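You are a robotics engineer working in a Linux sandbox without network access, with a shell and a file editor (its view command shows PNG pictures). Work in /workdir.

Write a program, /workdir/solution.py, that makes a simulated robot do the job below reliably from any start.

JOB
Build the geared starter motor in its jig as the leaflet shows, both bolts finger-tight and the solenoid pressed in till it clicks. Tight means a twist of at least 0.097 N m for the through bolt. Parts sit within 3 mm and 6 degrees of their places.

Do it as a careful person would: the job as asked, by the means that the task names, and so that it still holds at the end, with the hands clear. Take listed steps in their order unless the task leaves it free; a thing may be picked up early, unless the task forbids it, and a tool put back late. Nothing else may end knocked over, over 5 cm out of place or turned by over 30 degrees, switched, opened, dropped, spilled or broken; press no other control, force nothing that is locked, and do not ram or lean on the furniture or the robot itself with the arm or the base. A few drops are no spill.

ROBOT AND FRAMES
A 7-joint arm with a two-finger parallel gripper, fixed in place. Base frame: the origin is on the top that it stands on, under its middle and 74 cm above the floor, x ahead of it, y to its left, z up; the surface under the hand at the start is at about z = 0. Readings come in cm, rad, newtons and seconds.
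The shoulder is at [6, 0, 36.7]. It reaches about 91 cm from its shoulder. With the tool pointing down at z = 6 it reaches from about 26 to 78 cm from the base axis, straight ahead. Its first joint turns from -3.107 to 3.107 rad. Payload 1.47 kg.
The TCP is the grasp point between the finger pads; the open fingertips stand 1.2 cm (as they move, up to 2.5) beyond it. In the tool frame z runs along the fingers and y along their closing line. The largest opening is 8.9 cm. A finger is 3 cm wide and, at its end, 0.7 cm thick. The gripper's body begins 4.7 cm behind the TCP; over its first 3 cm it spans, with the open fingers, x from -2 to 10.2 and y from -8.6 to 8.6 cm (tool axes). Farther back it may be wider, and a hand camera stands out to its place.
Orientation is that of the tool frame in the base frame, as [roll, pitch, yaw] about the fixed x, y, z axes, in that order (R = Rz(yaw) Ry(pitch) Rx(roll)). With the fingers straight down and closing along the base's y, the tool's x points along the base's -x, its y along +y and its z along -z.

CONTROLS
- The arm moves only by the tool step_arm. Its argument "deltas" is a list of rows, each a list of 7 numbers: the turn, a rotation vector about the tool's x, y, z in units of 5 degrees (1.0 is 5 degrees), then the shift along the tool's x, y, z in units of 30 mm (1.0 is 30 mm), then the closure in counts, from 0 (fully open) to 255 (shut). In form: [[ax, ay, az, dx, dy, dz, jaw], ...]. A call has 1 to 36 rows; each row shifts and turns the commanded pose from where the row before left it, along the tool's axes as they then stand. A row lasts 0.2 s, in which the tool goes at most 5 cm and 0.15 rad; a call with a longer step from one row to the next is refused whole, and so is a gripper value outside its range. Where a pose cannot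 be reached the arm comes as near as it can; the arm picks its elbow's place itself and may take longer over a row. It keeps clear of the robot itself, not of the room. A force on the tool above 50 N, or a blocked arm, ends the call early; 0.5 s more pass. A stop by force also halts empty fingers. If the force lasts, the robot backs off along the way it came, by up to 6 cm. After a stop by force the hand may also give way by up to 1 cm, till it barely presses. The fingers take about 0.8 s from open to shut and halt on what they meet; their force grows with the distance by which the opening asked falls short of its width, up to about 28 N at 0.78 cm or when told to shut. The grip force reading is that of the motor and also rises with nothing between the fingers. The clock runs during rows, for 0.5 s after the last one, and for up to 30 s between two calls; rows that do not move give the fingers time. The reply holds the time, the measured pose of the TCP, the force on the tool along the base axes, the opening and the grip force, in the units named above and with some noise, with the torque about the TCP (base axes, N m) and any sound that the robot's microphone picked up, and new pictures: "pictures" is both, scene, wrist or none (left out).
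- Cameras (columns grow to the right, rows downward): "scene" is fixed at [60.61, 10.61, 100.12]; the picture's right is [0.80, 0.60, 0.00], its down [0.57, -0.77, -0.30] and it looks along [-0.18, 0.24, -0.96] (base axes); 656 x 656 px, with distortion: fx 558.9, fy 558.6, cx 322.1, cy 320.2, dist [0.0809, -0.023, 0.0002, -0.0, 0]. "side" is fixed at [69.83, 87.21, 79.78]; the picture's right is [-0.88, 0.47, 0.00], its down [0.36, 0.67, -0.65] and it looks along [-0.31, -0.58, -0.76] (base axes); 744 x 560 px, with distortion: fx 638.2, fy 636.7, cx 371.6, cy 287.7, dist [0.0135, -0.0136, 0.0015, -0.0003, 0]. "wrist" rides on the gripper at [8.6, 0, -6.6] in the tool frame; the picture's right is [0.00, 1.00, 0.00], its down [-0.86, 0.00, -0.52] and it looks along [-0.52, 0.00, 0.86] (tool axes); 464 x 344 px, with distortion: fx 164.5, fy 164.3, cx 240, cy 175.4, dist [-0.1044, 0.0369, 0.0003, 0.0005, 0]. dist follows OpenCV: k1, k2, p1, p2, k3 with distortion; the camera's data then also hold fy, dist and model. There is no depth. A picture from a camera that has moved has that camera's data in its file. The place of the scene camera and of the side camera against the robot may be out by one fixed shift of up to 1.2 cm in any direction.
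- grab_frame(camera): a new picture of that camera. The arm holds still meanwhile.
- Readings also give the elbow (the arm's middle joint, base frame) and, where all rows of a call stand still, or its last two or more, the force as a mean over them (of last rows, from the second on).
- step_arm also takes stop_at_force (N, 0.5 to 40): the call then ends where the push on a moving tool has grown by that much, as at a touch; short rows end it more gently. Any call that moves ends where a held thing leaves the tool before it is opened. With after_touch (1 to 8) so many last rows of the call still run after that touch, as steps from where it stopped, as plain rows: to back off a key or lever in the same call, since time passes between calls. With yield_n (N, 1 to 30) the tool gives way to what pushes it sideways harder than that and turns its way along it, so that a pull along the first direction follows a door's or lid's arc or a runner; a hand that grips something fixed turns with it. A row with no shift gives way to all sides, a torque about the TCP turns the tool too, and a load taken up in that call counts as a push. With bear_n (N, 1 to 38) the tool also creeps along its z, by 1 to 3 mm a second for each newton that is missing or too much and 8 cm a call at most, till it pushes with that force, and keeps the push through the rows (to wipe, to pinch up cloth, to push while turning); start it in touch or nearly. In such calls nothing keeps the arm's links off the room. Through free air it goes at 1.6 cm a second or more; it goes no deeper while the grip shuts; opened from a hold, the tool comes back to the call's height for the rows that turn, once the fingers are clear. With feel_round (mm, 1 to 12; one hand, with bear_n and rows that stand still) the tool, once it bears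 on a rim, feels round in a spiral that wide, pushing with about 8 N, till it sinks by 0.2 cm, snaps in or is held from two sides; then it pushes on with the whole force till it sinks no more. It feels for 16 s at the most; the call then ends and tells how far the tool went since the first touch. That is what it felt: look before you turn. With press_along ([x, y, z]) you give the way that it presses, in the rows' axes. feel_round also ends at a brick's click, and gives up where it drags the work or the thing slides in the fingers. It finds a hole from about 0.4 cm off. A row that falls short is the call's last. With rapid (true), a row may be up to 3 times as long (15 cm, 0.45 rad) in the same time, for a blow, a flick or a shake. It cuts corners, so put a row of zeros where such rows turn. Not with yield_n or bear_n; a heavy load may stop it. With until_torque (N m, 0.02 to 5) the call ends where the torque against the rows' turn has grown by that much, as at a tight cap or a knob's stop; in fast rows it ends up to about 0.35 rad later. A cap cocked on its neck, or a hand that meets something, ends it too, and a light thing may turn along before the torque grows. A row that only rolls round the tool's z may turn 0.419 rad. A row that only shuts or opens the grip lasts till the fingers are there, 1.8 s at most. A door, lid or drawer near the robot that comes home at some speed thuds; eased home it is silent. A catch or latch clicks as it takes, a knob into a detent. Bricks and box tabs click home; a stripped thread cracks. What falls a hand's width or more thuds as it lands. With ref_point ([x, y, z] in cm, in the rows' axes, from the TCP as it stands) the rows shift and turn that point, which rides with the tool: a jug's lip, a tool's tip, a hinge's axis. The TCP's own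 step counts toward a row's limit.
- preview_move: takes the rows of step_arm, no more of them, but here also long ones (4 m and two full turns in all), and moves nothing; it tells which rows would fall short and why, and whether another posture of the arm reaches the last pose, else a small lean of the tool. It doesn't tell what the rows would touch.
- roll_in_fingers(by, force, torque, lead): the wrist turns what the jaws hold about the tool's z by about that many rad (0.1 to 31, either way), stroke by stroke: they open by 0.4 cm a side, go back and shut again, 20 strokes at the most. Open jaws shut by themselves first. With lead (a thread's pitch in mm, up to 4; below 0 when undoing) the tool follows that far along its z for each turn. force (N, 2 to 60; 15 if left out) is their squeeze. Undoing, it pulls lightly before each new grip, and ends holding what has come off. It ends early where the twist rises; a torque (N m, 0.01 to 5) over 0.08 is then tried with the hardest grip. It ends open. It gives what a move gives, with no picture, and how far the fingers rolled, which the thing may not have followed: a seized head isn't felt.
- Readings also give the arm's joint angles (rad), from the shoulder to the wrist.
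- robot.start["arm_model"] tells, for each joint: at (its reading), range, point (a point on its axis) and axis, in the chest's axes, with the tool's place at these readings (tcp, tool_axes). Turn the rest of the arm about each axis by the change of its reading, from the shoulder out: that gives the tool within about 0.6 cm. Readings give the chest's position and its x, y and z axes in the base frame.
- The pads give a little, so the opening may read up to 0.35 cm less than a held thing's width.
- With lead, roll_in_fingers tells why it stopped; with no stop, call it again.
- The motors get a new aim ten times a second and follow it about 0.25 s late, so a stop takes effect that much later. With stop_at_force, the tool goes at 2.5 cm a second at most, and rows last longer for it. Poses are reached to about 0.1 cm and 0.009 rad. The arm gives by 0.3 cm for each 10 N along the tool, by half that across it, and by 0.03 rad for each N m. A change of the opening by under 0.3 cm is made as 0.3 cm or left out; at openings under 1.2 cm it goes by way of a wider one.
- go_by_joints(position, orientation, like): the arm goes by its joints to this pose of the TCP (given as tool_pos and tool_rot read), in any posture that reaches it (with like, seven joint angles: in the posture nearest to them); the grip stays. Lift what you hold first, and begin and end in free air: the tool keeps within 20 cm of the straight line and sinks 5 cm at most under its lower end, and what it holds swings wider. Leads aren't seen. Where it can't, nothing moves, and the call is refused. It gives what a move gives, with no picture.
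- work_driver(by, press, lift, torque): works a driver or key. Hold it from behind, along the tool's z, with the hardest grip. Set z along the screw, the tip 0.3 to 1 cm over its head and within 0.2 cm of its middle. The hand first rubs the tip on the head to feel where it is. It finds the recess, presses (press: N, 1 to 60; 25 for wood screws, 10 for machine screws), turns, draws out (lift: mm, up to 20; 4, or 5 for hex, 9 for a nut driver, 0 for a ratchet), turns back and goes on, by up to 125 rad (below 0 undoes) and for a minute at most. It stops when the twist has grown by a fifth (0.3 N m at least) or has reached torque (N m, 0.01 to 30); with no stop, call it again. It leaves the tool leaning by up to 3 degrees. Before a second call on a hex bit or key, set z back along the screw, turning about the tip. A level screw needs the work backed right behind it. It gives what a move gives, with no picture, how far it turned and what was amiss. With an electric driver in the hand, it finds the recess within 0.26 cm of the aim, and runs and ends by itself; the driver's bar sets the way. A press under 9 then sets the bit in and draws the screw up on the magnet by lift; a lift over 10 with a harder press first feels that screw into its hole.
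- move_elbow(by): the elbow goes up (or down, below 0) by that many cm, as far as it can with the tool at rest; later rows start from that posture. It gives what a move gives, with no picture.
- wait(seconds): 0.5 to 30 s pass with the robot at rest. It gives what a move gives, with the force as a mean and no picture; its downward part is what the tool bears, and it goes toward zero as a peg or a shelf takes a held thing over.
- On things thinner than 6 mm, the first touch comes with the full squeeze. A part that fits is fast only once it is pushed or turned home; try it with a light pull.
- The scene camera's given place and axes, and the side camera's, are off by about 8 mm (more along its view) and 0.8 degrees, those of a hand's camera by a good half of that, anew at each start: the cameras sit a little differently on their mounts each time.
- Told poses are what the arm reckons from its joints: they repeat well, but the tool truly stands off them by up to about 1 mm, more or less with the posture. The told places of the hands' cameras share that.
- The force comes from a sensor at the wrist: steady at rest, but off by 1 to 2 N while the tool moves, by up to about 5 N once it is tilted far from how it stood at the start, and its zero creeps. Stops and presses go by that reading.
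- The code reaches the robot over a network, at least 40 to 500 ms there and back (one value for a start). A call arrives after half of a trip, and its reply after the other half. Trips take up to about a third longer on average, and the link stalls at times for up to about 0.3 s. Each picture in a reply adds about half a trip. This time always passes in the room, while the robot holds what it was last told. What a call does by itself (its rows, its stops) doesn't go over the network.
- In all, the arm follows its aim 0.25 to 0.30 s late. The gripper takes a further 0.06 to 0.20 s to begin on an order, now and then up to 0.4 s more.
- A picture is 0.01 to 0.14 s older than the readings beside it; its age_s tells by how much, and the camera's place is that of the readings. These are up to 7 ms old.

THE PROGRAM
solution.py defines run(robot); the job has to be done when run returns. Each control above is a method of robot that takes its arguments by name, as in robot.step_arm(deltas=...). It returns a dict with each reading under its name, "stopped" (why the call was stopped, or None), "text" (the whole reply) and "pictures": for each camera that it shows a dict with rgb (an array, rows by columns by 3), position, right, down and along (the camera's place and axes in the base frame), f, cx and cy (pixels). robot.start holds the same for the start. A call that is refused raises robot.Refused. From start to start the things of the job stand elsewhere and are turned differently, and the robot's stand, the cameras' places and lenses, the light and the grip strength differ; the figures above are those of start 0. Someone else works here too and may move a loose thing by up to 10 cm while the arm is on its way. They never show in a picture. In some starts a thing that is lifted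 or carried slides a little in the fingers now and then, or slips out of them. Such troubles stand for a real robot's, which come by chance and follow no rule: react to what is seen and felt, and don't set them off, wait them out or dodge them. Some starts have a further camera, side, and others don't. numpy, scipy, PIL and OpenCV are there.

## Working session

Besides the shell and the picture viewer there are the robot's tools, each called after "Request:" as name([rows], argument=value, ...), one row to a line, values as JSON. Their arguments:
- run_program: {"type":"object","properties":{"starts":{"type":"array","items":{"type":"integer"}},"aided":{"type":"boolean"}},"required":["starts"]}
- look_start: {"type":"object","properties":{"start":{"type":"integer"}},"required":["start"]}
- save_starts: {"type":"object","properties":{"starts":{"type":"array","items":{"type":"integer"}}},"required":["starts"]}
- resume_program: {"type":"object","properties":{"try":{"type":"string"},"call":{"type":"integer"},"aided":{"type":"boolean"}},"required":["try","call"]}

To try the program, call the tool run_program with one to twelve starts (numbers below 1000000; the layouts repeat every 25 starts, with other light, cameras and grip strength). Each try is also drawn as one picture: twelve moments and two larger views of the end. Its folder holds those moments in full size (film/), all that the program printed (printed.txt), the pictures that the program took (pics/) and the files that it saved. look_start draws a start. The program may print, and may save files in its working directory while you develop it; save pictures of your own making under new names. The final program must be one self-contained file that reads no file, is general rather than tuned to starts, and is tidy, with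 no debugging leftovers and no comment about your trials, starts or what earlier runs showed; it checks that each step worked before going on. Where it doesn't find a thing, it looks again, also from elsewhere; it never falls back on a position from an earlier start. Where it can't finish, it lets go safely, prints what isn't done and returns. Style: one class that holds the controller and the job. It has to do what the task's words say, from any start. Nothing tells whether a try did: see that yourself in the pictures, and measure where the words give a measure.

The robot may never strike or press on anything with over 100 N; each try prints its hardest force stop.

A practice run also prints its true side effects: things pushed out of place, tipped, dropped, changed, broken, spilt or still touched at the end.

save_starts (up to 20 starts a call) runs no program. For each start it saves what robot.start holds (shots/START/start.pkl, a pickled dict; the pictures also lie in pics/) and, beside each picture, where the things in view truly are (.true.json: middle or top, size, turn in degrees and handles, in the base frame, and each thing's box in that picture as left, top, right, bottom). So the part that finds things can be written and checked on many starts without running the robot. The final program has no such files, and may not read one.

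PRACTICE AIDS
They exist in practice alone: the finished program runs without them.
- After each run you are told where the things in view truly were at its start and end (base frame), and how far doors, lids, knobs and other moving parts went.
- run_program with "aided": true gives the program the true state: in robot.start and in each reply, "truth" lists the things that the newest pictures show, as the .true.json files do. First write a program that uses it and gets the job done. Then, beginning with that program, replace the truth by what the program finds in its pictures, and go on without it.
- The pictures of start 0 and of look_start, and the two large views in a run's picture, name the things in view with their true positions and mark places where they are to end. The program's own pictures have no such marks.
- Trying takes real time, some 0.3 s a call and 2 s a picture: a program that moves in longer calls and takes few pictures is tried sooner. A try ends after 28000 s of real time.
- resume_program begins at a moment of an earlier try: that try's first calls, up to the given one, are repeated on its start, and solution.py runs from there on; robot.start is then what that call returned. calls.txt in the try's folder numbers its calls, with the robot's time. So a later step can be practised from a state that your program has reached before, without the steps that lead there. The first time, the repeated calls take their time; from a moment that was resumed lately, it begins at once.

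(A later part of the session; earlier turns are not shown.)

Request:
run_program(starts=[98,99,100,101,102,103,104,105,106,107,108,109])

```text
start 98: the program ran to its end; ended at 919 s after 305 calls; force stops 0; side effects: none; picture: runs/056_start98/film.png
truly, at the start (base frame, cm): drive shaft middle [42.3, -18.1, 3.5], turned 2.0 degrees; planet gear middle [15.6, -24.0, 0.5], turned -83.0 degrees; planet gear middle [42.5, -44.5, 0.5], turned -47.0 degrees; planet gear middle [16.1, -37.7, 0.5], turned 88.0 degrees; ring gear middle [39.7, -37.0, 1.2], turned -170.0 degrees; gear shield middle [45.3, -64.2, 0.7], turned -17.0 degrees; armature middle [19.7, -14.0, 7.6], turned 90.0 degrees; field casing middle [27.4, -44.0, 4.1], turned -173.0 degrees; brush plate middle [41.3, -51.7, 0.7], turned -154.0 degrees; end cover middle [32.3, -63.3, 1.6], turned -13.0 degrees; through bolt middle [29.2, -4.5, 6.3], turned 90.0 degrees; through bolt middle [22.8, -4.5, 6.3], turned 90.0 degrees; solenoid middle [35.3, -14.0, 7.9], turned 90.0 degrees
truly, at the end (base frame, cm): drive shaft middle [25.0, -31.0, 4.5], turned -30.0 degrees; planet gear middle [25.7, -32.2, 7.5], turned 52.0 degrees; planet gear middle [23.7, -31.0, 7.5], turned 12.0 degrees; planet gear middle [25.7, -29.8, 7.5], turned -18.0 degrees; ring gear middle [25.1, -31.1, 7.2], turned 145.0 degrees; gear shield middle [25.0, -31.1, 8.8], turned -17.0 degrees; armature middle [25.0, -31.0, 11.9], turned 75.0 degrees; field casing middle [25.0, -31.1, 10.1], turned -174.0 degrees; brush plate middle [25.0, -31.0, 14.8], turned 179.0 degrees; end cover middle [25.0, -31.0, 16.1], turned 89.0 degrees; through bolt middle [25.0, -35.0, 11.3], turned -14.0 degrees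; through bolt middle [25.0, -27.0, 11.3], turned 22.0 degrees; solenoid middle [30.6, -31.0, 8.5], turned 88.0 degrees; leaflet middle [-3.1, -40.5, 13.3], turned 98.0 degrees
The starter motor is built.

start 99: the program ran to its end; ended at 1007 s after 330 calls; force stops 1, the hardest at 50 N; side effects: none; picture: runs/056_start99/film.png
truly, at the start (base frame, cm): drive shaft middle [59.1, 44.3, 3.5], turned 126.0 degrees; planet gear middle [52.2, 40.5, 0.5], turned -174.0 degrees; planet gear middle [71.0, 25.8, 0.5], turned -77.0 degrees; planet gear middle [65.3, 12.0, 0.5], turned -60.0 degrees; ring gear middle [26.8, 43.7, 1.2], turned 138.0 degrees; gear shield middle [75.5, 43.7, 0.7], turned -54.0 degrees; armature middle [29.0, 19.7, 7.6], turned -180.0 degrees; field casing middle [79.7, 12.9, 4.1], turned -49.0 degrees; brush plate middle [60.2, 29.3, 0.7], turned 165.0 degrees; end cover middle [81.8, 30.4, 1.6], turned 174.0 degrees; through bolt middle [19.5, 29.2, 6.3], turned -180.0 degrees; through bolt middle [19.5, 22.8, 6.3], turned -180.0 degrees; solenoid middle [29.0, 35.3, 7.9], turned -180.0 degrees; leaflet middle [42.9, -3.2, 13.3], turned 173.0 degrees
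truly, at the end (base frame, cm): drive shaft middle [46.0, 25.0, 4.5], turned 177.0 degrees; planet gear middle [47.3, 25.7, 7.5], turned 170.0 degrees; planet gear middle [46.0, 23.7, 7.5], turned -1.0 degrees; planet gear middle [44.9, 25.8, 7.5], turned -108.0 degrees; ring gear middle [46.0, 25.0, 7.2], turned 64.0 degrees; gear shield middle [46.0, 25.0, 8.8], turned -6.0 degrees; armature middle [46.0, 24.9, 11.9], turned 165.0 degrees; field casing middle [46.0, 25.0, 10.1], turned -33.0 degrees; brush plate middle [45.9, 25.0, 14.8], turned 180.0 degrees; end cover middle [46.0, 25.0, 16.1], turned 180.0 degrees; through bolt middle [50.0, 25.0, 11.3], turned 71.0 degrees; through bolt middle [42.0, 25.0, 11.3], turned 100.0 degrees; solenoid middle [46.0, 30.6, 8.5], turned -178.0 degrees; leaflet middle [42.9, -3.2, 13.3], turned 173.0 degrees
The starter motor is built.

start 100: the program ran to its end; ended at 951 s after 308 calls; force stops 0; side effects: none; picture: runs/056_start100/film.png
truly, at the start (base frame, cm): drive shaft middle [42.1, 65.5, 3.5], turned 52.0 degrees; planet gear middle [16.6, 31.4, 0.5], turned 155.0 degrees; planet gear middle [39.8, 17.5, 0.5], turned 145.0 degrees; planet gear middle [48.2, 8.9, 0.5], turned -81.0 degrees; ring gear middle [33.0, 19.2, 1.2], turned -32.0 degrees; gear shield middle [19.0, 12.4, 0.7], turned 176.0 degrees; armature middle [19.7, 51.0, 7.6], turned 90.0 degrees; field casing middle [20.1, 1.1, 4.1], turned 4.0 degrees; brush plate middle [42.2, 38.5, 0.7], turned -93.0 degrees; end cover middle [31.8, 8.4, 1.6], turned -151.0 degrees; through bolt middle [29.2, 60.5, 6.3], turned 90.0 degrees; through bolt middle [22.8, 60.5, 6.3], turned 90.0 degrees; solenoid middle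 [35.3, 51.0, 7.9], turned 90.0 degrees; leaflet middle [3.1, 44.1, 13.3], turned 89.0 degrees
truly, at the end (base frame, cm): drive shaft middle [25.0, 34.0, 4.5], turned -28.0 degrees; planet gear middle [25.8, 32.8, 7.5], turned -85.0 degrees; planet gear middle [23.7, 33.9, 7.5], turned 159.0 degrees; planet gear middle [25.6, 35.2, 7.5], turned -18.0 degrees; ring gear middle [25.1, 34.0, 7.2], turned -3.0 degrees; gear shield middle [25.1, 34.0, 8.8], turned -49.0 degrees; armature middle [25.1, 34.0, 11.9], turned 60.0 degrees; field casing middle [25.1, 34.1, 10.1], turned 63.0 degrees; brush plate middle [25.1, 34.0, 14.9], turned -90.0 degrees; end cover middle [25.0, 34.0, 16.1], turned -91.0 degrees; through bolt middle [25.0, 30.0, 11.3], turned 137.0 degrees; through bolt middle [25.0, 38.0, 11.3], turned 54.0 degrees; solenoid middle [30.6, 34.0, 8.5], turned 89.0 degrees; leaflet middle [3.1, 44.1, 13.3], turned 89.0 degrees
The starter motor is built.

start 101: the program ran to its end; ended at 980 s after 301 calls; force stops 0; side effects: none; picture: runs/056_start101/film.png
truly, at the start (base frame, cm): drive shaft middle [72.7, 19.2, 3.5], turned 82.0 degrees; planet gear middle [24.6, -16.9, 0.5], turned -15.0 degrees; planet gear middle [30.0, 7.2, 0.5], turned 167.0 degrees; planet gear middle [42.7, 21.4, 0.5], turned -125.0 degrees; ring gear middle [59.1, 1.4, 1.2], turned -130.0 degrees; gear shield middle [40.7, -23.7, 0.7], turned 142.0 degrees; armature middle [50.0, 22.2, 7.6], turned 45.0 degrees; field casing middle [30.3, -6.6, 4.1], turned -118.0 degrees; brush plate middle [50.7, -6.7, 0.7], turned 143.0 degrees; end cover middle [11.8, -17.8, 1.6], turned 10.0 degrees; through bolt middle [63.4, 22.2, 6.3],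 turned 45.0 degrees; through bolt middle [58.9, 26.7, 6.3], turned 45.0 degrees; solenoid middle [61.0, 11.1, 7.9], turned 45.0 degrees; leaflet middle [30.8, 31.1, 13.3], turned 37.0 degrees
truly, at the end (base frame, cm): drive shaft middle [41.7, 6.4, 4.5], turned 166.0 degrees; planet gear middle [40.8, 7.4, 7.5], turned -31.0 degrees; planet gear middle [43.1, 6.8, 7.5], turned 79.0 degrees; planet gear middle [41.4, 5.1, 7.5], turned -125.0 degrees; ring gear middle [41.8, 6.5, 7.2], turned -54.0 degrees; gear shield middle [41.8, 6.5, 8.8], turned -173.0 degrees; armature middle [41.8, 6.5, 11.9], turned 28.0 degrees; field casing middle [41.8, 6.5, 10.1], turned -86.0 degrees; brush plate middle [41.8, 6.4, 14.8], turned -135.0 degrees; end cover middle [41.7, 6.4, 16.1], turned 44.0 degrees; through bolt middle [38.9, 3.5, 11.3], turned 80.0 degrees; through bolt middle [44.5, 9.2, 11.3], turned 57.0 degrees; solenoid middle [45.7, 2.4, 8.5], turned 45.0 degrees; leaflet middle [30.8, 31.1, 13.3], turned 37.0 degrees
The starter motor is built.

start 102: the program ran to its end; ended at 1099 s after 339 calls; force stops 0; side effects: none; picture: runs/056_start102/film.png
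truly, at the start (base frame, cm): drive shaft middle [65.1, 2.4, 3.5], turned 170.0 degrees; planet gear middle [55.3, 7.0, 0.5], turned 93.0 degrees; planet gear middle [40.4, -11.7, 0.5], turned 110.0 degrees; planet gear middle [40.6, 16.9, 0.5], turned 21.0 degrees; ring gear middle [30.7, -16.9, 1.2], turned -149.0 degrees; gear shield middle [35.4, -23.8, 0.7], turned 58.0 degrees; armature middle [50.0, 22.2, 7.6], turned 45.0 degrees; field casing middle [21.0, -8.3, 4.1], turned 131.0 degrees; brush plate middle [48.1, -8.8, 0.7], turned -76.0 degrees; end cover middle [11.8, -20.2, 1.6], turned -172.0 degrees; through bolt middle [63.4, 22.2, 6.3], turned 45.0 degrees; through bolt middle [58.9, 26.7, 6.3], turned 45.0 degrees; solenoid middle [61.0, 11.1, 7.9], turned 45.0 degrees; leaflet middle [31.1, 31.3, 13.3], turned 42.0 degrees
truly, at the end (base frame, cm): drive shaft middle [41.8, 6.4, 4.5], turned -74.0 degrees; planet gear middle [43.1, 6.8, 7.5], turned 40.0 degrees; planet gear middle [40.8, 7.3, 7.5], turned 64.0 degrees; planet gear middle [41.5, 5.1, 7.5], turned 112.0 degrees; ring gear middle [41.7, 6.4, 7.2], turned -45.0 degrees; gear shield middle [41.7, 6.4, 8.8], turned 102.0 degrees; armature middle [41.7, 6.4, 11.9], turned 28.0 degrees; field casing middle [41.6, 6.4, 10.1], turned 175.0 degrees; brush plate middle [41.7, 6.3, 14.8], turned 44.0 degrees; end cover middle [41.7, 6.4, 16.1], turned -135.0 degrees; through bolt middle [38.9, 3.5, 11.3], turned 87.0 degrees; through bolt middle [44.5, 9.2, 11.3], turned 54.0 degrees; solenoid middle [45.7, 2.4, 8.5], turned 46.0 degrees; leaflet middle [31.1, 31.3, 13.3], turned 42.0 degrees
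Trying again, as the arm was stopped on its way.
The starter motor is built.

start 103: the program ran to its end; ended at 1018 s after 294 calls; force stops 0; side effects: none; picture: runs/056_start103/film.png
truly, at the start (base frame, cm): drive shaft middle [27.8, -25.8, 3.5], turned 162.0 degrees; planet gear middle [38.4, -62.6, 0.5], turned 106.0 degrees; planet gear middle [34.5, -30.0, 0.5], turned 118.0 degrees; planet gear middle [16.3, -25.5, 0.5], turned -30.0 degrees; ring gear middle [35.1, -40.4, 1.2], turned -29.0 degrees; gear shield middle [30.8, -68.4, 0.7], turned -100.0 degrees; armature middle [14.7, -19.0, 7.6], turned 90.0 degrees; field casing middle [11.2, -54.3, 4.1], turned -76.0 degrees; brush plate middle [34.5, -53.4, 0.7], turned -154.0 degrees; end cover middle [17.0, -70.1, 1.6], turned 162.0 degrees; through bolt middle [24.2, -9.5, 6.3], turned 90.0 degrees; through bolt middle [17.8, -9.5, 6.3], turned 90.0 degrees; solenoid middle [30.3, -19.0, 7.9], turned 90.0 degrees
truly, at the end (base frame, cm): drive shaft middle [20.0, -36.0, 4.5], turned -148.0 degrees; planet gear middle [20.6, -34.9, 7.5], turned 15.0 degrees; planet gear middle [18.6, -36.1, 7.5], turned -107.0 degrees; planet gear middle [20.7, -37.2, 7.5], turned -137.0 degrees; ring gear middle [20.0, -36.1, 7.2], turned -89.0 degrees; gear shield middle [20.0, -36.1, 8.8], turned -99.0 degrees; armature middle [20.0, -36.1, 11.9], turned 91.0 degrees; field casing middle [19.9, -36.1, 10.1], turned -61.0 degrees; brush plate middle [20.0, -36.1, 14.8], turned 179.0 degrees; end cover middle [20.0, -36.0, 16.1], turned -90.0 degrees; through bolt middle [20.0, -40.0, 11.3], turned -18.0 degrees; through bolt middle [20.0, -32.0, 11.3], turned 34.0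 degrees; solenoid middle [25.6, -36.0, 8.5], turned 90.0 degrees; leaflet middle [-8.2, -44.9, 13.3], turned 99.0 degrees
The starter motor is built.

start 104: the program ran to its end; ended at 924 s after 300 calls; force stops 0; side effects: none; picture: runs/056_start104/film.png
truly, at the start (base frame, cm): drive shaft middle [55.1, 1.4, 3.5], turned 134.0 degrees; planet gear middle [35.6, -6.2, 0.5], turned 166.0 degrees; planet gear middle [33.3, -21.9, 0.5], turned 122.0 degrees; planet gear middle [76.5, -12.1, 0.5], turned -51.0 degrees; ring gear middle [60.1, -11.4, 1.2], turned 71.0 degrees; gear shield middle [67.8, -16.6, 0.7], turned 84.0 degrees; armature middle [27.4, -6.6, 7.6], turned 135.0 degrees; field casing middle [50.5, -31.1, 4.1], turned 85.0 degrees; brush plate middle [67.4, -33.3, 0.7], turned -86.0 degrees; end cover middle [58.5, -45.4, 1.6], turned 56.0 degrees; through bolt middle [27.4, 6.9, 6.3], turned 135.0 degrees; through bolt middle [22.8, 2.3, 6.3], turned 135.0 degrees; solenoid middle [38.4, 4.4, 7.9], turned 135.0 degrees
truly, at the end (base frame, cm): drive shaft middle [43.2, -14.9, 4.5], turned 135.0 degrees; planet gear middle [42.8, -13.5, 7.5], turned -43.0 degrees; planet gear middle [44.5, -15.2, 7.5], turned 123.0 degrees; planet gear middle [42.2, -15.8, 7.5], turned -21.0 degrees; ring gear middle [43.2, -14.9, 7.2], turned 71.0 degrees; gear shield middle [43.2, -14.9, 8.8], turned 84.0 degrees; armature middle [43.2, -14.9, 11.9], turned 134.0 degrees; field casing middle [43.2, -14.9, 10.1], turned 100.0 degrees; brush plate middle [43.2, -14.9, 14.8], turned -135.0 degrees; end cover middle [43.1, -14.9, 16.1], turned 134.0 degrees; through bolt middle [46.0, -17.7, 11.3], turned 29.0 degrees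; through bolt middle [40.3, -12.0, 11.3], turned 81.0 degrees; solenoid middle [47.1, -10.9, 8.5], turned 139.0 degrees; leaflet middle [27.2, -37.3, 13.3], turned 129.0 degrees
The starter motor is built.

start 105: the program ran to its end; ended at 10224 s after 2251 calls; force stops 0; side effects: starter solenoid on the floor; picture: runs/056_start105/film.png
truly, at the start (base frame, cm): drive shaft middle [45.9, 57.2, 3.5], turned -163.0 degrees; planet gear middle [26.9, 17.2, 0.5], turned -77.0 degrees; planet gear middle [41.2, 35.9, 0.5], turned 27.0 degrees; planet gear middle [15.7, 36.5, 0.5], turned 154.0 degrees; ring gear middle [47.1, 21.6, 1.2], turned -1.0 degrees; gear shield middle [30.5, 1.0, 0.7], turned -29.0 degrees; armature middle [19.7, 51.0, 7.6], turned 90.0 degrees; field casing middle [19.5, 14.0, 4.1], turned -31.0 degrees; brush plate middle [38.2, 23.6, 0.7], turned 61.0 degrees; end cover middle [43.3, 9.5, 1.6], turned 24.0 degrees; through bolt middle [29.2, 60.5, 6.3], turned 90.0 degrees; through bolt middle [22.8, 60.5, 6.3], turned 90.0 degrees; solenoid middle [35.3, 51.0, 7.9], turned 90.0 degrees; leaflet middle [-0.5, 45.0, 13.3], turned 97.0 degrees
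truly, at the end (base frame, cm): field casing middle [25.0, 34.1, 10.1], turned 15.0 degrees; brush plate middle [25.0, 34.1, 14.9], turned 180.0 degrees; end cover middle [25.0, 34.0, 16.1], turned 89.0 degrees; through bolt middle [25.0, 30.0, 11.3], turned 76.0 degrees; through bolt middle [25.0, 38.0, 11.3], turned 55.0 degrees; leaflet middle [-0.5, 45.0, 13.3], turned 97.0 degrees
Trying again, as the through bolt 2 did not come up.
Trying again, as the arm was stopped on its way.
The solenoid is not to be seen.
The solenoid is not to be seen.
Trying again, as the solenoid could not be put in.
The solenoid is not to be seen.
The solenoid is not to be seen.
Trying again, as the solenoid could not be put in.
The solenoid is not to be seen.
The solenoid is not to be seen.
Trying again, as the solenoid could not be put in.
The solenoid is not to be seen.
The solenoid is not to be seen.
Trying again, as the solenoid could not be put in.
The solenoid is not to be seen.
The solenoid is not to be seen.
Stopped, as the solenoid could not be put in. Not done: the solenoid is not in its place; the solenoid is not pressed in.

start 106: the program ran to its end; ended at 968 s after 299 calls; force stops 0; side effects: none; picture: runs/056_start106/film.png
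truly, at the start (base frame, cm): drive shaft middle [35.8, 13.5, 3.5], turned 81.0 degrees; planet gear middle [34.8, 4.6, 0.5], turned 90.0 degrees; planet gear middle [30.4, 1.4, 0.5], turned -142.0 degrees; planet gear middle [52.5, 38.2, 0.5], turned 66.0 degrees; ring gear middle [25.9, 11.3, 1.2], turned 34.0 degrees; gear shield middle [52.9, 13.7, 0.7], turned -42.0 degrees; armature middle [24.7, 46.0, 7.6], turned 90.0 degrees; field casing middle [19.5, 1.0, 4.1], turned 51.0 degrees; brush plate middle [48.1, 29.6, 0.7], turned 101.0 degrees; end cover middle [39.1, -5.7, 1.6], turned 179.0 degrees; through bolt middle [34.2, 55.5, 6.3], turned 90.0 degrees; through bolt middle [27.8, 55.5, 6.3], turned 90.0 degrees; solenoid middle [40.3, 46.0, 7.9], turned 90.0 degrees
truly, at the end (base frame, cm): drive shaft middle [30.0, 29.0, 4.5], turned -151.0 degrees; planet gear middle [30.7, 30.2, 7.5], turned 138.0 degrees; planet gear middle [30.7, 27.8, 7.5], turned -51.0 degrees; planet gear middle [28.7, 29.1, 7.5], turned 22.0 degrees; ring gear middle [30.1, 29.0, 7.2], turned 64.0 degrees; gear shield middle [30.1, 29.1, 8.8], turned -12.0 degrees; armature middle [30.1, 29.0, 11.9], turned 76.0 degrees; field casing middle [30.1, 29.1, 10.1], turned 96.0 degrees; brush plate middle [30.0, 29.0, 14.8], turned 180.0 degrees; end cover middle [30.0, 29.0, 16.1], turned -90.0 degrees; through bolt middle [30.0, 25.0, 11.3], turned 130.0 degrees; through bolt middle [30.0, 33.0, 11.3], turned 37.0 degrees; solenoid middle [35.6, 29.0, 8.5], turned 89.0 degrees; leaflet middle [9.6, 39.6, 13.3], turned 95.0 degrees
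The starter motor is built.

start 107: the program ran to its end; ended at 1099 s after 324 calls; force stops 0; side effects: none; picture: runs/056_start107/film.png
truly, at the start (base frame, cm): drive shaft middle [39.0, -4.5, 3.5], turned 108.0 degrees; planet gear middle [60.0, -12.6, 0.5], turned 114.0 degrees; planet gear middle [76.6, -17.5, 0.5], turned 141.0 degrees; planet gear middle [57.2, -18.0, 0.5], turned 8.0 degrees; ring gear middle [50.2, 4.7, 1.2], turned -94.0 degrees; gear shield middle [55.0, -6.9, 0.7], turned 88.0 degrees; armature middle [27.4, -6.6, 7.6], turned 135.0 degrees; field casing middle [51.9, -37.1, 4.1], turned 16.0 degrees; brush plate middle [68.5, -16.2, 0.7], turned 70.0 degrees; end cover middle [69.4, -31.0, 1.6], turned 125.0 degrees; through bolt middle [27.4, 6.9, 6.3], turned 135.0 degrees; through bolt middle [22.8, 2.3, 6.3], turned 135.0 degrees; solenoid middle [38.4, 4.4, 7.9], turned 135.0 degrees; leaflet middle [32.4, -41.5, 13.3], turned 134.0 degrees
truly, at the end (base frame, cm): drive shaft middle [43.2, -14.9, 4.5], turned 135.0 degrees; planet gear middle [42.2, -15.8, 7.5], turned 142.0 degrees; planet gear middle [42.9, -13.5, 7.5], turned -111.0 degrees; planet gear middle [44.5, -15.2, 7.5], turned 8.0 degrees; ring gear middle [43.2, -14.9, 7.2], turned -124.0 degrees; gear shield middle [43.2, -14.9, 8.8], turned 28.0 degrees; armature middle [43.2, -14.9, 11.9], turned 134.0 degrees; field casing middle [43.2, -14.9, 10.1], turned 30.0 degrees; brush plate middle [43.2, -14.8, 14.8], turned 45.0 degrees; end cover middle [43.1, -14.9, 16.1], turned 134.0 degrees; through bolt middle [46.0, -17.7, 11.3], turned 25.0 degrees; through bolt middle [40.3, -12.0, 11.3], turned 67.0 degrees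; solenoid middle [47.1, -10.9, 8.5], turned 134.0 degrees; leaflet middle [32.4, -41.5, 13.3], turned 134.0 degrees
Trying again, as the arm was stopped on its way.
The starter motor is built.

start 108: the program ran to its end; ended at 1101 s after 353 calls; force stops 0; side effects: none; picture: runs/056_start108/film.png
truly, at the start (base frame, cm): drive shaft middle [31.8, 34.8, 3.5], turned 168.0 degrees; planet gear middle [68.7, 27.3, 0.5], turned 107.0 degrees; planet gear middle [73.6, 29.9, 0.5], turned -32.0 degrees; planet gear middle [67.1, 15.8, 0.5], turned -165.0 degrees; ring gear middle [34.7, 48.1, 1.2], turned -113.0 degrees; gear shield middle [43.8, 52.6, 0.7], turned 24.0 degrees; armature middle [24.0, 24.7, 7.6], turned -180.0 degrees; field casing middle [71.0, 49.6, 4.1], turned 45.0 degrees; brush plate middle [52.2, 23.6, 0.7], turned -109.0 degrees; end cover middle [59.0, 40.9, 1.6], turned -141.0 degrees; through bolt middle [14.5, 34.2, 6.3], turned -180.0 degrees; through bolt middle [14.5, 27.8, 6.3], turned -180.0 degrees; solenoid middle [24.0, 40.3, 7.9], turned -180.0 degrees; leaflet middle [37.5, 0.8, 13.3], turned -167.0 degrees
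truly, at the end (base frame, cm): armature middle [40.9, 30.1, 11.9], turned 166.0 degrees; field casing middle [41.0, 30.1, 10.1], turned 46.0 degrees; brush plate middle [41.0, 30.0, 14.8], turned -90.0 degrees; end cover middle [40.9, 30.0, 16.1], turned 180.0 degrees; through bolt middle [45.0, 30.0, 11.3], turned 72.0 degrees; through bolt middle [37.0, 30.0, 11.3], turned 99.0 degrees; solenoid middle [41.0, 35.6, 8.5], turned 179.0 degrees; leaflet middle [37.5, 0.8, 13.3], turned -167.0 degrees
Trying again, as the arm was stopped on its way.
The starter motor is built.

start 109: the program ran to its end; ended at 1068 s after 319 calls; force stops 0; side effects: none; picture: runs/056_start109/film.png
truly, at the start (base frame, cm): drive shaft middle [44.1, 39.3, 3.5], turned -168.0 degrees; planet gear middle [21.4, 43.3, 0.5], turned 147.0 degrees; planet gear middle [16.5, 23.1, 0.5], turned -12.0 degrees; planet gear middle [35.2, -4.7, 0.5], turned -34.0 degrees; ring gear middle [40.8, 17.7, 1.2], turned 153.0 degrees; gear shield middle [42.3, 7.3, 0.7], turned 75.0 degrees; armature middle [19.7, 51.0, 7.6], turned 90.0 degrees; field casing middle [23.5, 19.5, 4.1], turned -97.0 degrees; brush plate middle [33.1, 6.4, 0.7], turned 77.0 degrees; end cover middle [20.5, 5.9, 1.6], turned -76.0 degrees; through bolt middle [29.2, 60.5, 6.3], turned 90.0 degrees; through bolt middle [22.8, 60.5, 6.3], turned 90.0 degrees; solenoid middle [35.3, 51.0, 7.9], turned 90.0 degrees; leaflet middle [2.4, 44.8, 13.3], turned 87.0 degrees
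truly, at the end (base frame, cm): drive shaft middle [25.0, 34.0, 4.5], turned -30.0 degrees; planet gear middle [25.7, 32.9, 7.5], turned 13.0 degrees; planet gear middle [23.7, 34.0, 7.5], turned -73.0 degrees; planet gear middle [25.7, 35.2, 7.5], turned 26.0 degrees; ring gear middle [25.1, 34.1, 7.2], turned -165.0 degrees; gear shield middle [25.1, 34.1, 8.8], turned 137.0 degrees; armature middle [25.0, 34.0, 11.9], turned 73.0 degrees; field casing middle [25.1, 34.1, 10.1], turned -81.0 degrees; brush plate middle [25.0, 34.0, 14.8], turned 180.0 degrees; end cover middle [25.0, 34.0, 16.1], turned -91.0 degrees; through bolt middle [25.0, 30.0, 11.3], turned 126.0 degrees; through bolt middle [25.0, 38.0, 11.3], turned 100.0 degrees; solenoid middle [30.6, 34.0, 8.5], turned 90.0 degrees; leaflet middle [2.4, 44.8, 13.3], turned 87.0 degrees
Trying again, as the arm was stopped on its way.
The starter motor is built.
```

```bash
cd /workdir && cp solution.py solution_056.py && cp -r src src_056 && for s in 99 102 105 107 108 109; do echo "## $s"; ls runs/056_start$s | head; wc -l runs/056_start$s/calls.txt; done; sed -n 1,5p runs/056_start105/calls.txt | cut -c1-400
```

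```text
## 99
calls.txt
film
film.png
pics
printed.txt
solution.py
330 runs/056_start99/calls.txt
## 102
calls.txt
film
film.png
pics
printed.txt
solution.py
339 runs/056_start102/calls.txt
## 105
calls.txt
film
film.png
pics
printed.txt
solution.py
2251 runs/056_start105/calls.txt
## 107
calls.txt
film
film.png
pics
printed.txt
solution.py
324 runs/056_start107/calls.txt
## 108
calls.txt
film
film.png
pics
printed.txt
solution.py
353 runs/056_start108/calls.txt
## 109
calls.txt
film
film.png
pics
printed.txt
solution.py
319 runs/056_start109/calls.txt
1 1.8 s step_arm
2 1.9 s grab_frame
3 6.0 s step_arm
4 7.1 s go_by_joints
5 9.4 s step_arm
```

View /workdir/runs/056_start105/film.png

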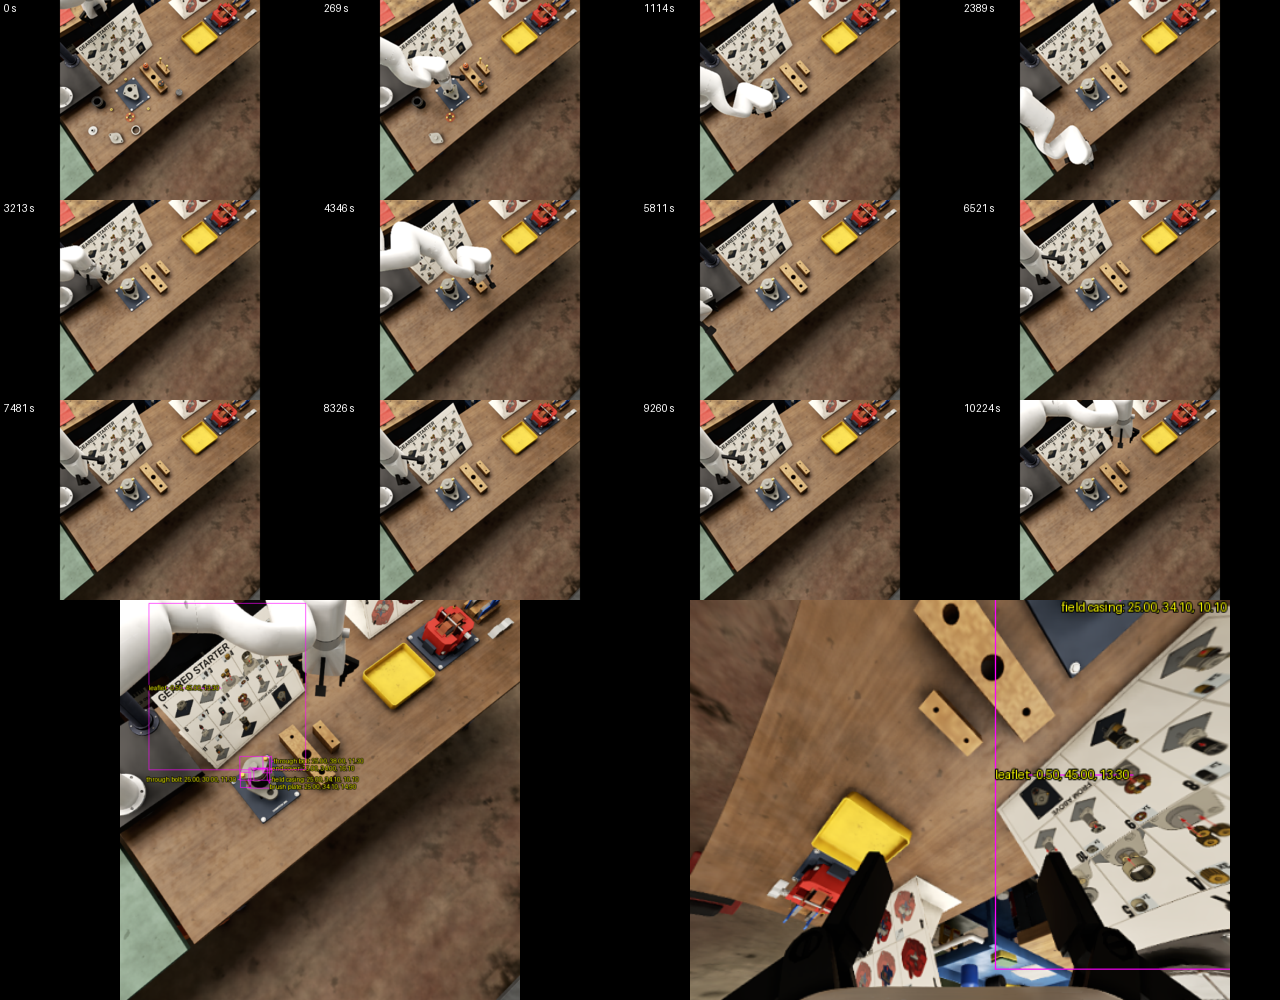

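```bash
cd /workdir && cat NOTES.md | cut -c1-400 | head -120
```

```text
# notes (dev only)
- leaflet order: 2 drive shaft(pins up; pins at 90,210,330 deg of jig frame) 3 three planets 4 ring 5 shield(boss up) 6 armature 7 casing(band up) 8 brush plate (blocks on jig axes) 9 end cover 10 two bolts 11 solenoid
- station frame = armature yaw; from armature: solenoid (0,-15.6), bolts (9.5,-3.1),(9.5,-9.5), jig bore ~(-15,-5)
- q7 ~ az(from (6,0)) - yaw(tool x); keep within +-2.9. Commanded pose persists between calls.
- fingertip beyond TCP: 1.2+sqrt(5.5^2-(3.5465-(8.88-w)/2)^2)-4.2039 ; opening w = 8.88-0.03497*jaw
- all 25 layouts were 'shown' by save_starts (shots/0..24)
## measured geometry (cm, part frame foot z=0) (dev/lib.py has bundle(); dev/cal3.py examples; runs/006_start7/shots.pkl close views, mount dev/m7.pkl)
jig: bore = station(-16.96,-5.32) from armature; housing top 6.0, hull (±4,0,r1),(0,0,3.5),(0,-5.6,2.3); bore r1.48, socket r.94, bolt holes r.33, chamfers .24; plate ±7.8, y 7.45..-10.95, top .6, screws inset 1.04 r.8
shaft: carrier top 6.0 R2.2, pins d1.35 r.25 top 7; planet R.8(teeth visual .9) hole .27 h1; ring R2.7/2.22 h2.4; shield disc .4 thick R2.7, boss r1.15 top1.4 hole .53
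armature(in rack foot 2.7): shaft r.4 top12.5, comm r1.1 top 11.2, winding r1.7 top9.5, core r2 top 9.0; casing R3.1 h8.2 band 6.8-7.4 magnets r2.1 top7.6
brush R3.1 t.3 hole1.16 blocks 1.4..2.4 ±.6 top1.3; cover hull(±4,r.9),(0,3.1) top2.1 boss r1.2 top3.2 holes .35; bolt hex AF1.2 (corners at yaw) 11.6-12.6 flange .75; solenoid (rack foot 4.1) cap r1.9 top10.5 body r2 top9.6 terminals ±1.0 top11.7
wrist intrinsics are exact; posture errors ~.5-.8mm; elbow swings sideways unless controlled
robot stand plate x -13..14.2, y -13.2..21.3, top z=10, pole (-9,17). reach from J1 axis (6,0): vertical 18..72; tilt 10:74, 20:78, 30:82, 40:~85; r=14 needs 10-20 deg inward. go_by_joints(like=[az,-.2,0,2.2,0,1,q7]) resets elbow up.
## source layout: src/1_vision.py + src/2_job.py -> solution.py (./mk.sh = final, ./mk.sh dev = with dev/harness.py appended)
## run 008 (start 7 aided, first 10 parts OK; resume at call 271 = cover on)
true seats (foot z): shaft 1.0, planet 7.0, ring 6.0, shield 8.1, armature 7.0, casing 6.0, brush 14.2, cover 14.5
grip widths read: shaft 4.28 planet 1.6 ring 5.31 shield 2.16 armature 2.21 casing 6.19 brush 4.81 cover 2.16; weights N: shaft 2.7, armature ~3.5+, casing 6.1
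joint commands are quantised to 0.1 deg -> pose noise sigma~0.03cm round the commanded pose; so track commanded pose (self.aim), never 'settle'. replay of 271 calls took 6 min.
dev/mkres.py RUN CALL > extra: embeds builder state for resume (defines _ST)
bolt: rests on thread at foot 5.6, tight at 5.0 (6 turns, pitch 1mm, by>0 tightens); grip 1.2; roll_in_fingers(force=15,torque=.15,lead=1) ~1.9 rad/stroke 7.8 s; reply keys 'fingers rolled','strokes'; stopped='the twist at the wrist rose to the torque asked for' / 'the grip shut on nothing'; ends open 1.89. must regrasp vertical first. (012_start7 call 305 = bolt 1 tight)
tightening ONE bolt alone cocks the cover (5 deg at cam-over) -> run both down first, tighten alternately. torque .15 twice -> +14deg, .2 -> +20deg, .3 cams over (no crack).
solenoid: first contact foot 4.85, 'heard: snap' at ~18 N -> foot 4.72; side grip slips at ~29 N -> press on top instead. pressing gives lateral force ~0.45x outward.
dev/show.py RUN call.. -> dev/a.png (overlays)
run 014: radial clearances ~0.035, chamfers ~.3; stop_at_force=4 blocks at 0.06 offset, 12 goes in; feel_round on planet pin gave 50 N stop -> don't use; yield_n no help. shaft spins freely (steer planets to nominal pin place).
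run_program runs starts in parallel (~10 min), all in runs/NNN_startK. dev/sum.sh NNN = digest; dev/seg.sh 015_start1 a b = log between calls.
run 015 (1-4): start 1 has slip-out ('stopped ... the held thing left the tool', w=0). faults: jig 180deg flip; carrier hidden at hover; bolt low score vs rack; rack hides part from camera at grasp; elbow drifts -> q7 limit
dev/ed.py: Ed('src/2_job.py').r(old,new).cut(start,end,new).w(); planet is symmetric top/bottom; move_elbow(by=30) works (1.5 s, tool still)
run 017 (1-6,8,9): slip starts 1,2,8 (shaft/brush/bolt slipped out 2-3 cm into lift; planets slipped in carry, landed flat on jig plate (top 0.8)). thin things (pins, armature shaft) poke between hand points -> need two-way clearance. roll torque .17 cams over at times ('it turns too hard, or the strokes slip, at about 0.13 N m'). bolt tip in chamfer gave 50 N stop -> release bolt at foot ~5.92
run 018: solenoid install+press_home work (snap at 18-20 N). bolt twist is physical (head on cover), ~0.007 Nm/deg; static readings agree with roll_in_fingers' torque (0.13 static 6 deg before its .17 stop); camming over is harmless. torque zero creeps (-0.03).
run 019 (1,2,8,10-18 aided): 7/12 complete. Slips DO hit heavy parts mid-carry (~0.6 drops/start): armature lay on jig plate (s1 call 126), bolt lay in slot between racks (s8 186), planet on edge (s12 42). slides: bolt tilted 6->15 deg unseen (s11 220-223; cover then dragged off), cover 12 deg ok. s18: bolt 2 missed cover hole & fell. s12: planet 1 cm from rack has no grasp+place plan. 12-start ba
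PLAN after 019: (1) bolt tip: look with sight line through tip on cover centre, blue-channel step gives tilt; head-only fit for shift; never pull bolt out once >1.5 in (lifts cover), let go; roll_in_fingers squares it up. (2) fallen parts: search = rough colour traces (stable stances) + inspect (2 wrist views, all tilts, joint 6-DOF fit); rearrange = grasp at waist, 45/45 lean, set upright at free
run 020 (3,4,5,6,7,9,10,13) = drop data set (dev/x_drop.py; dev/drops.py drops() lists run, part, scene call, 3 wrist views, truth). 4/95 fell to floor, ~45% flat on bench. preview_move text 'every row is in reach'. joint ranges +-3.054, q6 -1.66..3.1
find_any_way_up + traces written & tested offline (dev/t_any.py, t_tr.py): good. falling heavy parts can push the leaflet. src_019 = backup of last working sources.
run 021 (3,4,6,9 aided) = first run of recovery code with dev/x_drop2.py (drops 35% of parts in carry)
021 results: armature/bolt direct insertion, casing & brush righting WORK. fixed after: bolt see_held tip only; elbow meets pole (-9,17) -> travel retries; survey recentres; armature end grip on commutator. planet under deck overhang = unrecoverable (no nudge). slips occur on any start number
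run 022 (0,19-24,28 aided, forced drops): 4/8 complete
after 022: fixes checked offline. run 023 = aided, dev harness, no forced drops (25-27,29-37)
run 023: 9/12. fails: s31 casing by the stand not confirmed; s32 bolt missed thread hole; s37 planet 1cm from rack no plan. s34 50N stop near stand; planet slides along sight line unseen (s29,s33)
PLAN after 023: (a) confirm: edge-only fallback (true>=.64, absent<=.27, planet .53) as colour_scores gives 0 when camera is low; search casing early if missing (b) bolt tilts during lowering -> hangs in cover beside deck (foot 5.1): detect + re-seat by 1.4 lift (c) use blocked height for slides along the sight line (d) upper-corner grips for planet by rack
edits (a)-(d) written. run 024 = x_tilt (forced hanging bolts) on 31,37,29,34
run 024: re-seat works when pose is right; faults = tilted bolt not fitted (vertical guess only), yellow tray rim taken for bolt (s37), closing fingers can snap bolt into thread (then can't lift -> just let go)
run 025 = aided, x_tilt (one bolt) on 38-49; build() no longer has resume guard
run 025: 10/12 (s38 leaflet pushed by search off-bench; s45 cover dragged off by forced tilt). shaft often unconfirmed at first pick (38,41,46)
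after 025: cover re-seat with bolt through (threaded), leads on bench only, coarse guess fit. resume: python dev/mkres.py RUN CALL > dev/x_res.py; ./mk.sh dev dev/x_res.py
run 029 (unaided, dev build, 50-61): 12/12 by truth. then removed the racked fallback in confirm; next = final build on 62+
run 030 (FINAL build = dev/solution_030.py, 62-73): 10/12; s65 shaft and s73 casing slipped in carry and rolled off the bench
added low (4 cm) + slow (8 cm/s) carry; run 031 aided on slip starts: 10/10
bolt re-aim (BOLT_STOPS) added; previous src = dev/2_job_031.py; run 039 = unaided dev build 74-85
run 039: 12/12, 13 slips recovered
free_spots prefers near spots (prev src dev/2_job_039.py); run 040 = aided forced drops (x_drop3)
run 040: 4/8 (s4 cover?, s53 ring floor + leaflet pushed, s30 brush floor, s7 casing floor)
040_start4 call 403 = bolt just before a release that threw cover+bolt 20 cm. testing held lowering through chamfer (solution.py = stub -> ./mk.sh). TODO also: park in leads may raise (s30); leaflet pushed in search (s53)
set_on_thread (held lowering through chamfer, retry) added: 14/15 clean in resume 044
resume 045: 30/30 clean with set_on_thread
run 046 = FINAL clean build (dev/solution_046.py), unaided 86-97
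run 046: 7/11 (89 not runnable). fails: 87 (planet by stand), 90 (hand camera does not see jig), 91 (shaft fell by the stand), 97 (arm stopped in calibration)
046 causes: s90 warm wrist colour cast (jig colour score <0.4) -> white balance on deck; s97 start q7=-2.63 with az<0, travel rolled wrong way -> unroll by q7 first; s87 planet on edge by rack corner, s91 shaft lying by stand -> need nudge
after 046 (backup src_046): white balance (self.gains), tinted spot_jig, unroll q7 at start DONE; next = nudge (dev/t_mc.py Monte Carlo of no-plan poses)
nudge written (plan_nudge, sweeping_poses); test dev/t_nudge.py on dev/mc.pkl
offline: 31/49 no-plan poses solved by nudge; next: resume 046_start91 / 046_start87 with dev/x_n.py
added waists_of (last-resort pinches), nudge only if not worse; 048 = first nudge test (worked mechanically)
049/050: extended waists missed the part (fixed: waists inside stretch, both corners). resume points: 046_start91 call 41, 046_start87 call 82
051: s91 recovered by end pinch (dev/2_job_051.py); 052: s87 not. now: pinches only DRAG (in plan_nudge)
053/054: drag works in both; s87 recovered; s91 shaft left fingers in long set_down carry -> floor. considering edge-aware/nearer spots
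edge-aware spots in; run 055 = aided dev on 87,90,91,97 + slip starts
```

```bash
cd /workdir; sed -n 255,345p runs/056_start105/calls.txt | tr '\n' ';' ; echo; ls runs/056_start105/pics | grep png | awk -F_ '$1>270 && $1<360' | tr '\n' ' '; grep -n "stopped on its way" -B14 -A4 src/2_job.py | head -90
```

```text
255 576.0 s step_arm;256 577.1 s step_arm;257 578.8 s step_arm;258 579.7 s step_arm;259 581.1 s step_arm;260 582.8 s step_arm;261 643.6 s roll_in_fingers;262 703.7 s roll_in_fingers;263 705.2 s step_arm;264 708.8 s step_arm;265 711.4 s step_arm;266 712.3 s step_arm;267 713.8 s step_arm;268 715.3 s step_arm;269 775.1 s roll_in_fingers;270 834.9 s roll_in_fingers;271 866.7 s roll_in_fingers;272 868.1 s step_arm;273 869.9 s step_arm;274 870.7 s step_arm;275 872.9 s step_arm;276 874.3 s step_arm;277 900.3 s roll_in_fingers;278 901.8 s step_arm;279 903.5 s step_arm;280 904.4 s step_arm;281 906.3 s step_arm;282 908.0 s step_arm;283 920.0 s roll_in_fingers;284 921.4 s step_arm;285 923.2 s step_arm;286 924.0 s step_arm;287 925.0 s step_arm;288 926.5 s step_arm;289 938.2 s roll_in_fingers;290 939.6 s step_arm;291 943.7 s step_arm;292 944.5 s step_arm;293 945.5 s step_arm;294 948.6 s step_arm;295 949.4 s step_arm;296 951.2 s step_arm;297 952.0 s step_arm;298 953.8 s step_arm;299 956.3 s step_arm;300 957.5 s step_arm;301 959.4 s step_arm;302 963.2 s step_arm;303 964.0 s step_arm;304 969.0 s step_arm;305 969.8 s step_arm;306 974.9 s step_arm;307 975.7 s step_arm;308 998.4 s step_arm;309 999.5 s move_elbow;310 999.6 s grab_frame;311 1001.8 s grab_frame;312 1009.0 s step_arm;313 1009.9 s step_arm;314 1014.5 s step_arm;315 1015.4 s step_arm;316 1018.4 s step_arm;317 1021.1 s step_arm;318 1021.9 s step_arm;319 1044.4 s step_arm;320 1045.2 s step_arm;321 1049.8 s step_arm;322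 1051.0 s move_elbow;323 1051.9 s step_arm;324 1056.5 s step_arm;325 1057.7 s move_elbow;326 1058.6 s step_arm;327 1079.3 s step_arm;328 1080.1 s step_arm;329 1084.9 s step_arm;330 1085.8 s step_arm;331 1090.5 s step_arm;332 1091.3 s step_arm;333 1114.3 s step_arm;334 1117.0 s step_arm;335 1117.8 s step_arm;336 1122.4 s step_arm;337 1123.2 s step_arm;338 1127.8 s step_arm;339 1128.6 s step_arm;340 1153.8 s step_arm;341 1153.9 s grab_frame;342 1155.6 s grab_frame;343 1162.7 s step_arm;344 1165.9 s step_arm;345 1166.8 s move_elbow;
272_wrist.png 274_wrist.png 278_wrist.png 290_wrist.png 292_wrist.png 295_wrist.png 297_wrist.png 299_wrist.png 310_wrist.png 320_wrist.png 327_wrist.png 333_wrist.png 339_wrist.png 343_wrist.png 345_wrist.png 351_wrist.png 353_wrist.png 355_wrist.png 359_scene.png 343-
344-    def travel(self, goal, tries=2):
345-        """Goes to a pose. Where the arm gets in its own way, it reaches out and lifts its elbow."""
346-        path = self.route(goal) + [goal]
347-        for leg in np.array_split(path, len(path) // (10 * tries) + 1):
348-            if self.follow(leg, 8.0 if self.held else 18.0):
349-                self.keep_elbow_up()
350-                continue
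351-            if not self.reply['stopped']:
352-                angle, _, height, *turns = polar(self.tool)
353-                self.follow(self.route(from_polar([angle, 44, height + 2, *turns])))
354-                self.keep_elbow_up(0.0)
355-                if tries > 1:
356-                    return self.travel(goal, tries - 1)
357:            raise Trouble('the arm was stopped on its way')
358-
359-    def rise(self, by):
360-        goal = raised(self.aim, by)
361-        if not any(self.follow([raised(self.aim, 0.5), goal], 5.0) for _ in range(3)):
```

```bash
cd /workdir && grep -n "def " src/2_job.py | tr '\n' ';' | sed 's/    def //g'; wc src/*
```

```text
14:def azimuth(point):;18:def radius_of(point):;22:def jaw_for(opening):;26:def pointing_down(point, yaw, lean=0.0):;31:def polar(tool):;39:def from_polar(values):;44:def wrist_of(tool):;49:def forearm_of(tool):;58:def roll_of(tool):;64:def reachable(tool):;68:def roll_cost(tool):;73:def raised(pose, by):;77:def ways_out(tool):;82:def room_over_bench(hand, tool):;88:def room_for(hand, tool, things, limit):;170:def period_of(part):;176:def lie_of(part, pose):;182:def through_cover(part, seat, pose):;188:def in_seat(part, seat, pose):;199:def usual_grips(part):;212:def waists_of(shape):;219:def other_grips(part, pose, waist, ends, pads):;239:def sweeping_poses(target, floor, way):;249:def squared(part, grip, in_hand):;266:__init__(self, robot):;284:note(self, reply, aim=None):;299:still(self, count=1, **options):;303:follow(self, path, speed=18.0, **options):;322:route(self, goal):;344:travel(self, goal, tries=2):;359:rise(self, by):;364:keep_elbow_up(self, slack=0.4):;372:free_height(tool, movers, things, floor):;373:    carried():;381:movers(self):;386:grip(self, opening):;390:unwind(self):;403:things(self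, *but):;414:forget(self, sighting):;417:hint_at(self, shape, *poses):;422:look(self):;427:look_at(self, point, yaw, distance=10.0):;443:overview(self, camera='scene'):;447:spot_jig(view, poses, radius):;463:find_jig(self):;477:calibrate_hand_camera(self):;479:    over_jig(yaw, height, back):;518:park(self, aside=0.0):;522:aligned_overview(self, camera='scene'):;528:find_leaflet(self, view):;537:candidates(self, view, part, pose, radius, others, count):;556:fit_standing(view, part, pose, radius, others):;565:on_bench(self, point, margin=0.0):;569:floor_at(self, point):;575:bench_centres(self):;581:missing(self, part):;586:survey(self, view, centres):;601:confirm(self, view, part, old):;624:stands_free(seen):;628:review(self, view, centre):;636:see_jig(self, view):;643:see_built(self, view, part):;657:see_carrier(self, view):;672:traces_of(self, part, view, centres, earlier=None):;682:leads(self, part):;704:search(self, part):;717:vantage(self, point):;721:    hidden(place):;729:inspect(self, part, point):;754:settled(self, part, pose):;767:seat_of(self, part):;780:plan_place(self, part, grip, in_hand, things):;796:merit_of(self, spot, things):;802:free_spots(self, things, near):;809:plan_rest(part, grip, in_hand, things, spots, tilt):;811:    miss(lean):;829:plan_grasp(self, part, seen):;835:    room_along(way, hand, tool):;845:    merit(number):;861:    best_grip(serves):;868:    goes_in(grip):;872:    rests(tilt):;888:choose(self, part):;901:plan_nudge(self, part, seen):;905:    gain(move):;911:    gap(opening, tool):;914:    along(tool, move):;917:    free(opening, tool, move):;921:    ways_in(opening, tool):;925:    pinches():;933:    pushes(way):;950:nudge(self, part, seen):;968:tried_before(self, tool):;972:doubt(self, seen):;977:hover(self, seen, grip):;983:pick(self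, part):;1015:threaded(self, part, pose):;1021:take(self, part, seen, grip, above):;1045:holding(self):;1048:check_grip(self):;1052:see_held(self, view):;1075:see_bolt_tip(self, view):;1092:line_up(self, part, seat):;1110:tool_for(self, pose, up=0.0):;1114:lower(self, entry, home, lead, stops, enough, slack=0.0):;1118:    gap():;1142:set_on_thread(self, home):;1151:let_go(self):;1162:bring_over_seat(self, part):;1182:place(self, part):;1200:check_seated(self, part, view=None):;1213:strike_off(self, part):;1216:stands_straight(self, bolt):;1227:shank_in_view(self, view, bolt):;1237:set_down(self, part):;1254:put_back(self, part):;1260:recover(self):;1281:advance(self, part):;1296:put_in(self, parts):;1311:persist(self, step, *arguments):;1323:reach_for(self, part, opening, height, yaws):;1325:    over(pose, up):;1347:screw(self, bolt, angle):;1364:turn_left(self, bolt):;1367:tighten(self, bolt, tries):;1372:tighten_bolts(self):;1385:press_home(self, part):;1404:build(self):;1413:work(self):;1428:def run(robot):;   737   4486  34328 src/1_vision.py
  1429   8602  72964 src/2_job.py
  2166  13088 107292 total
```

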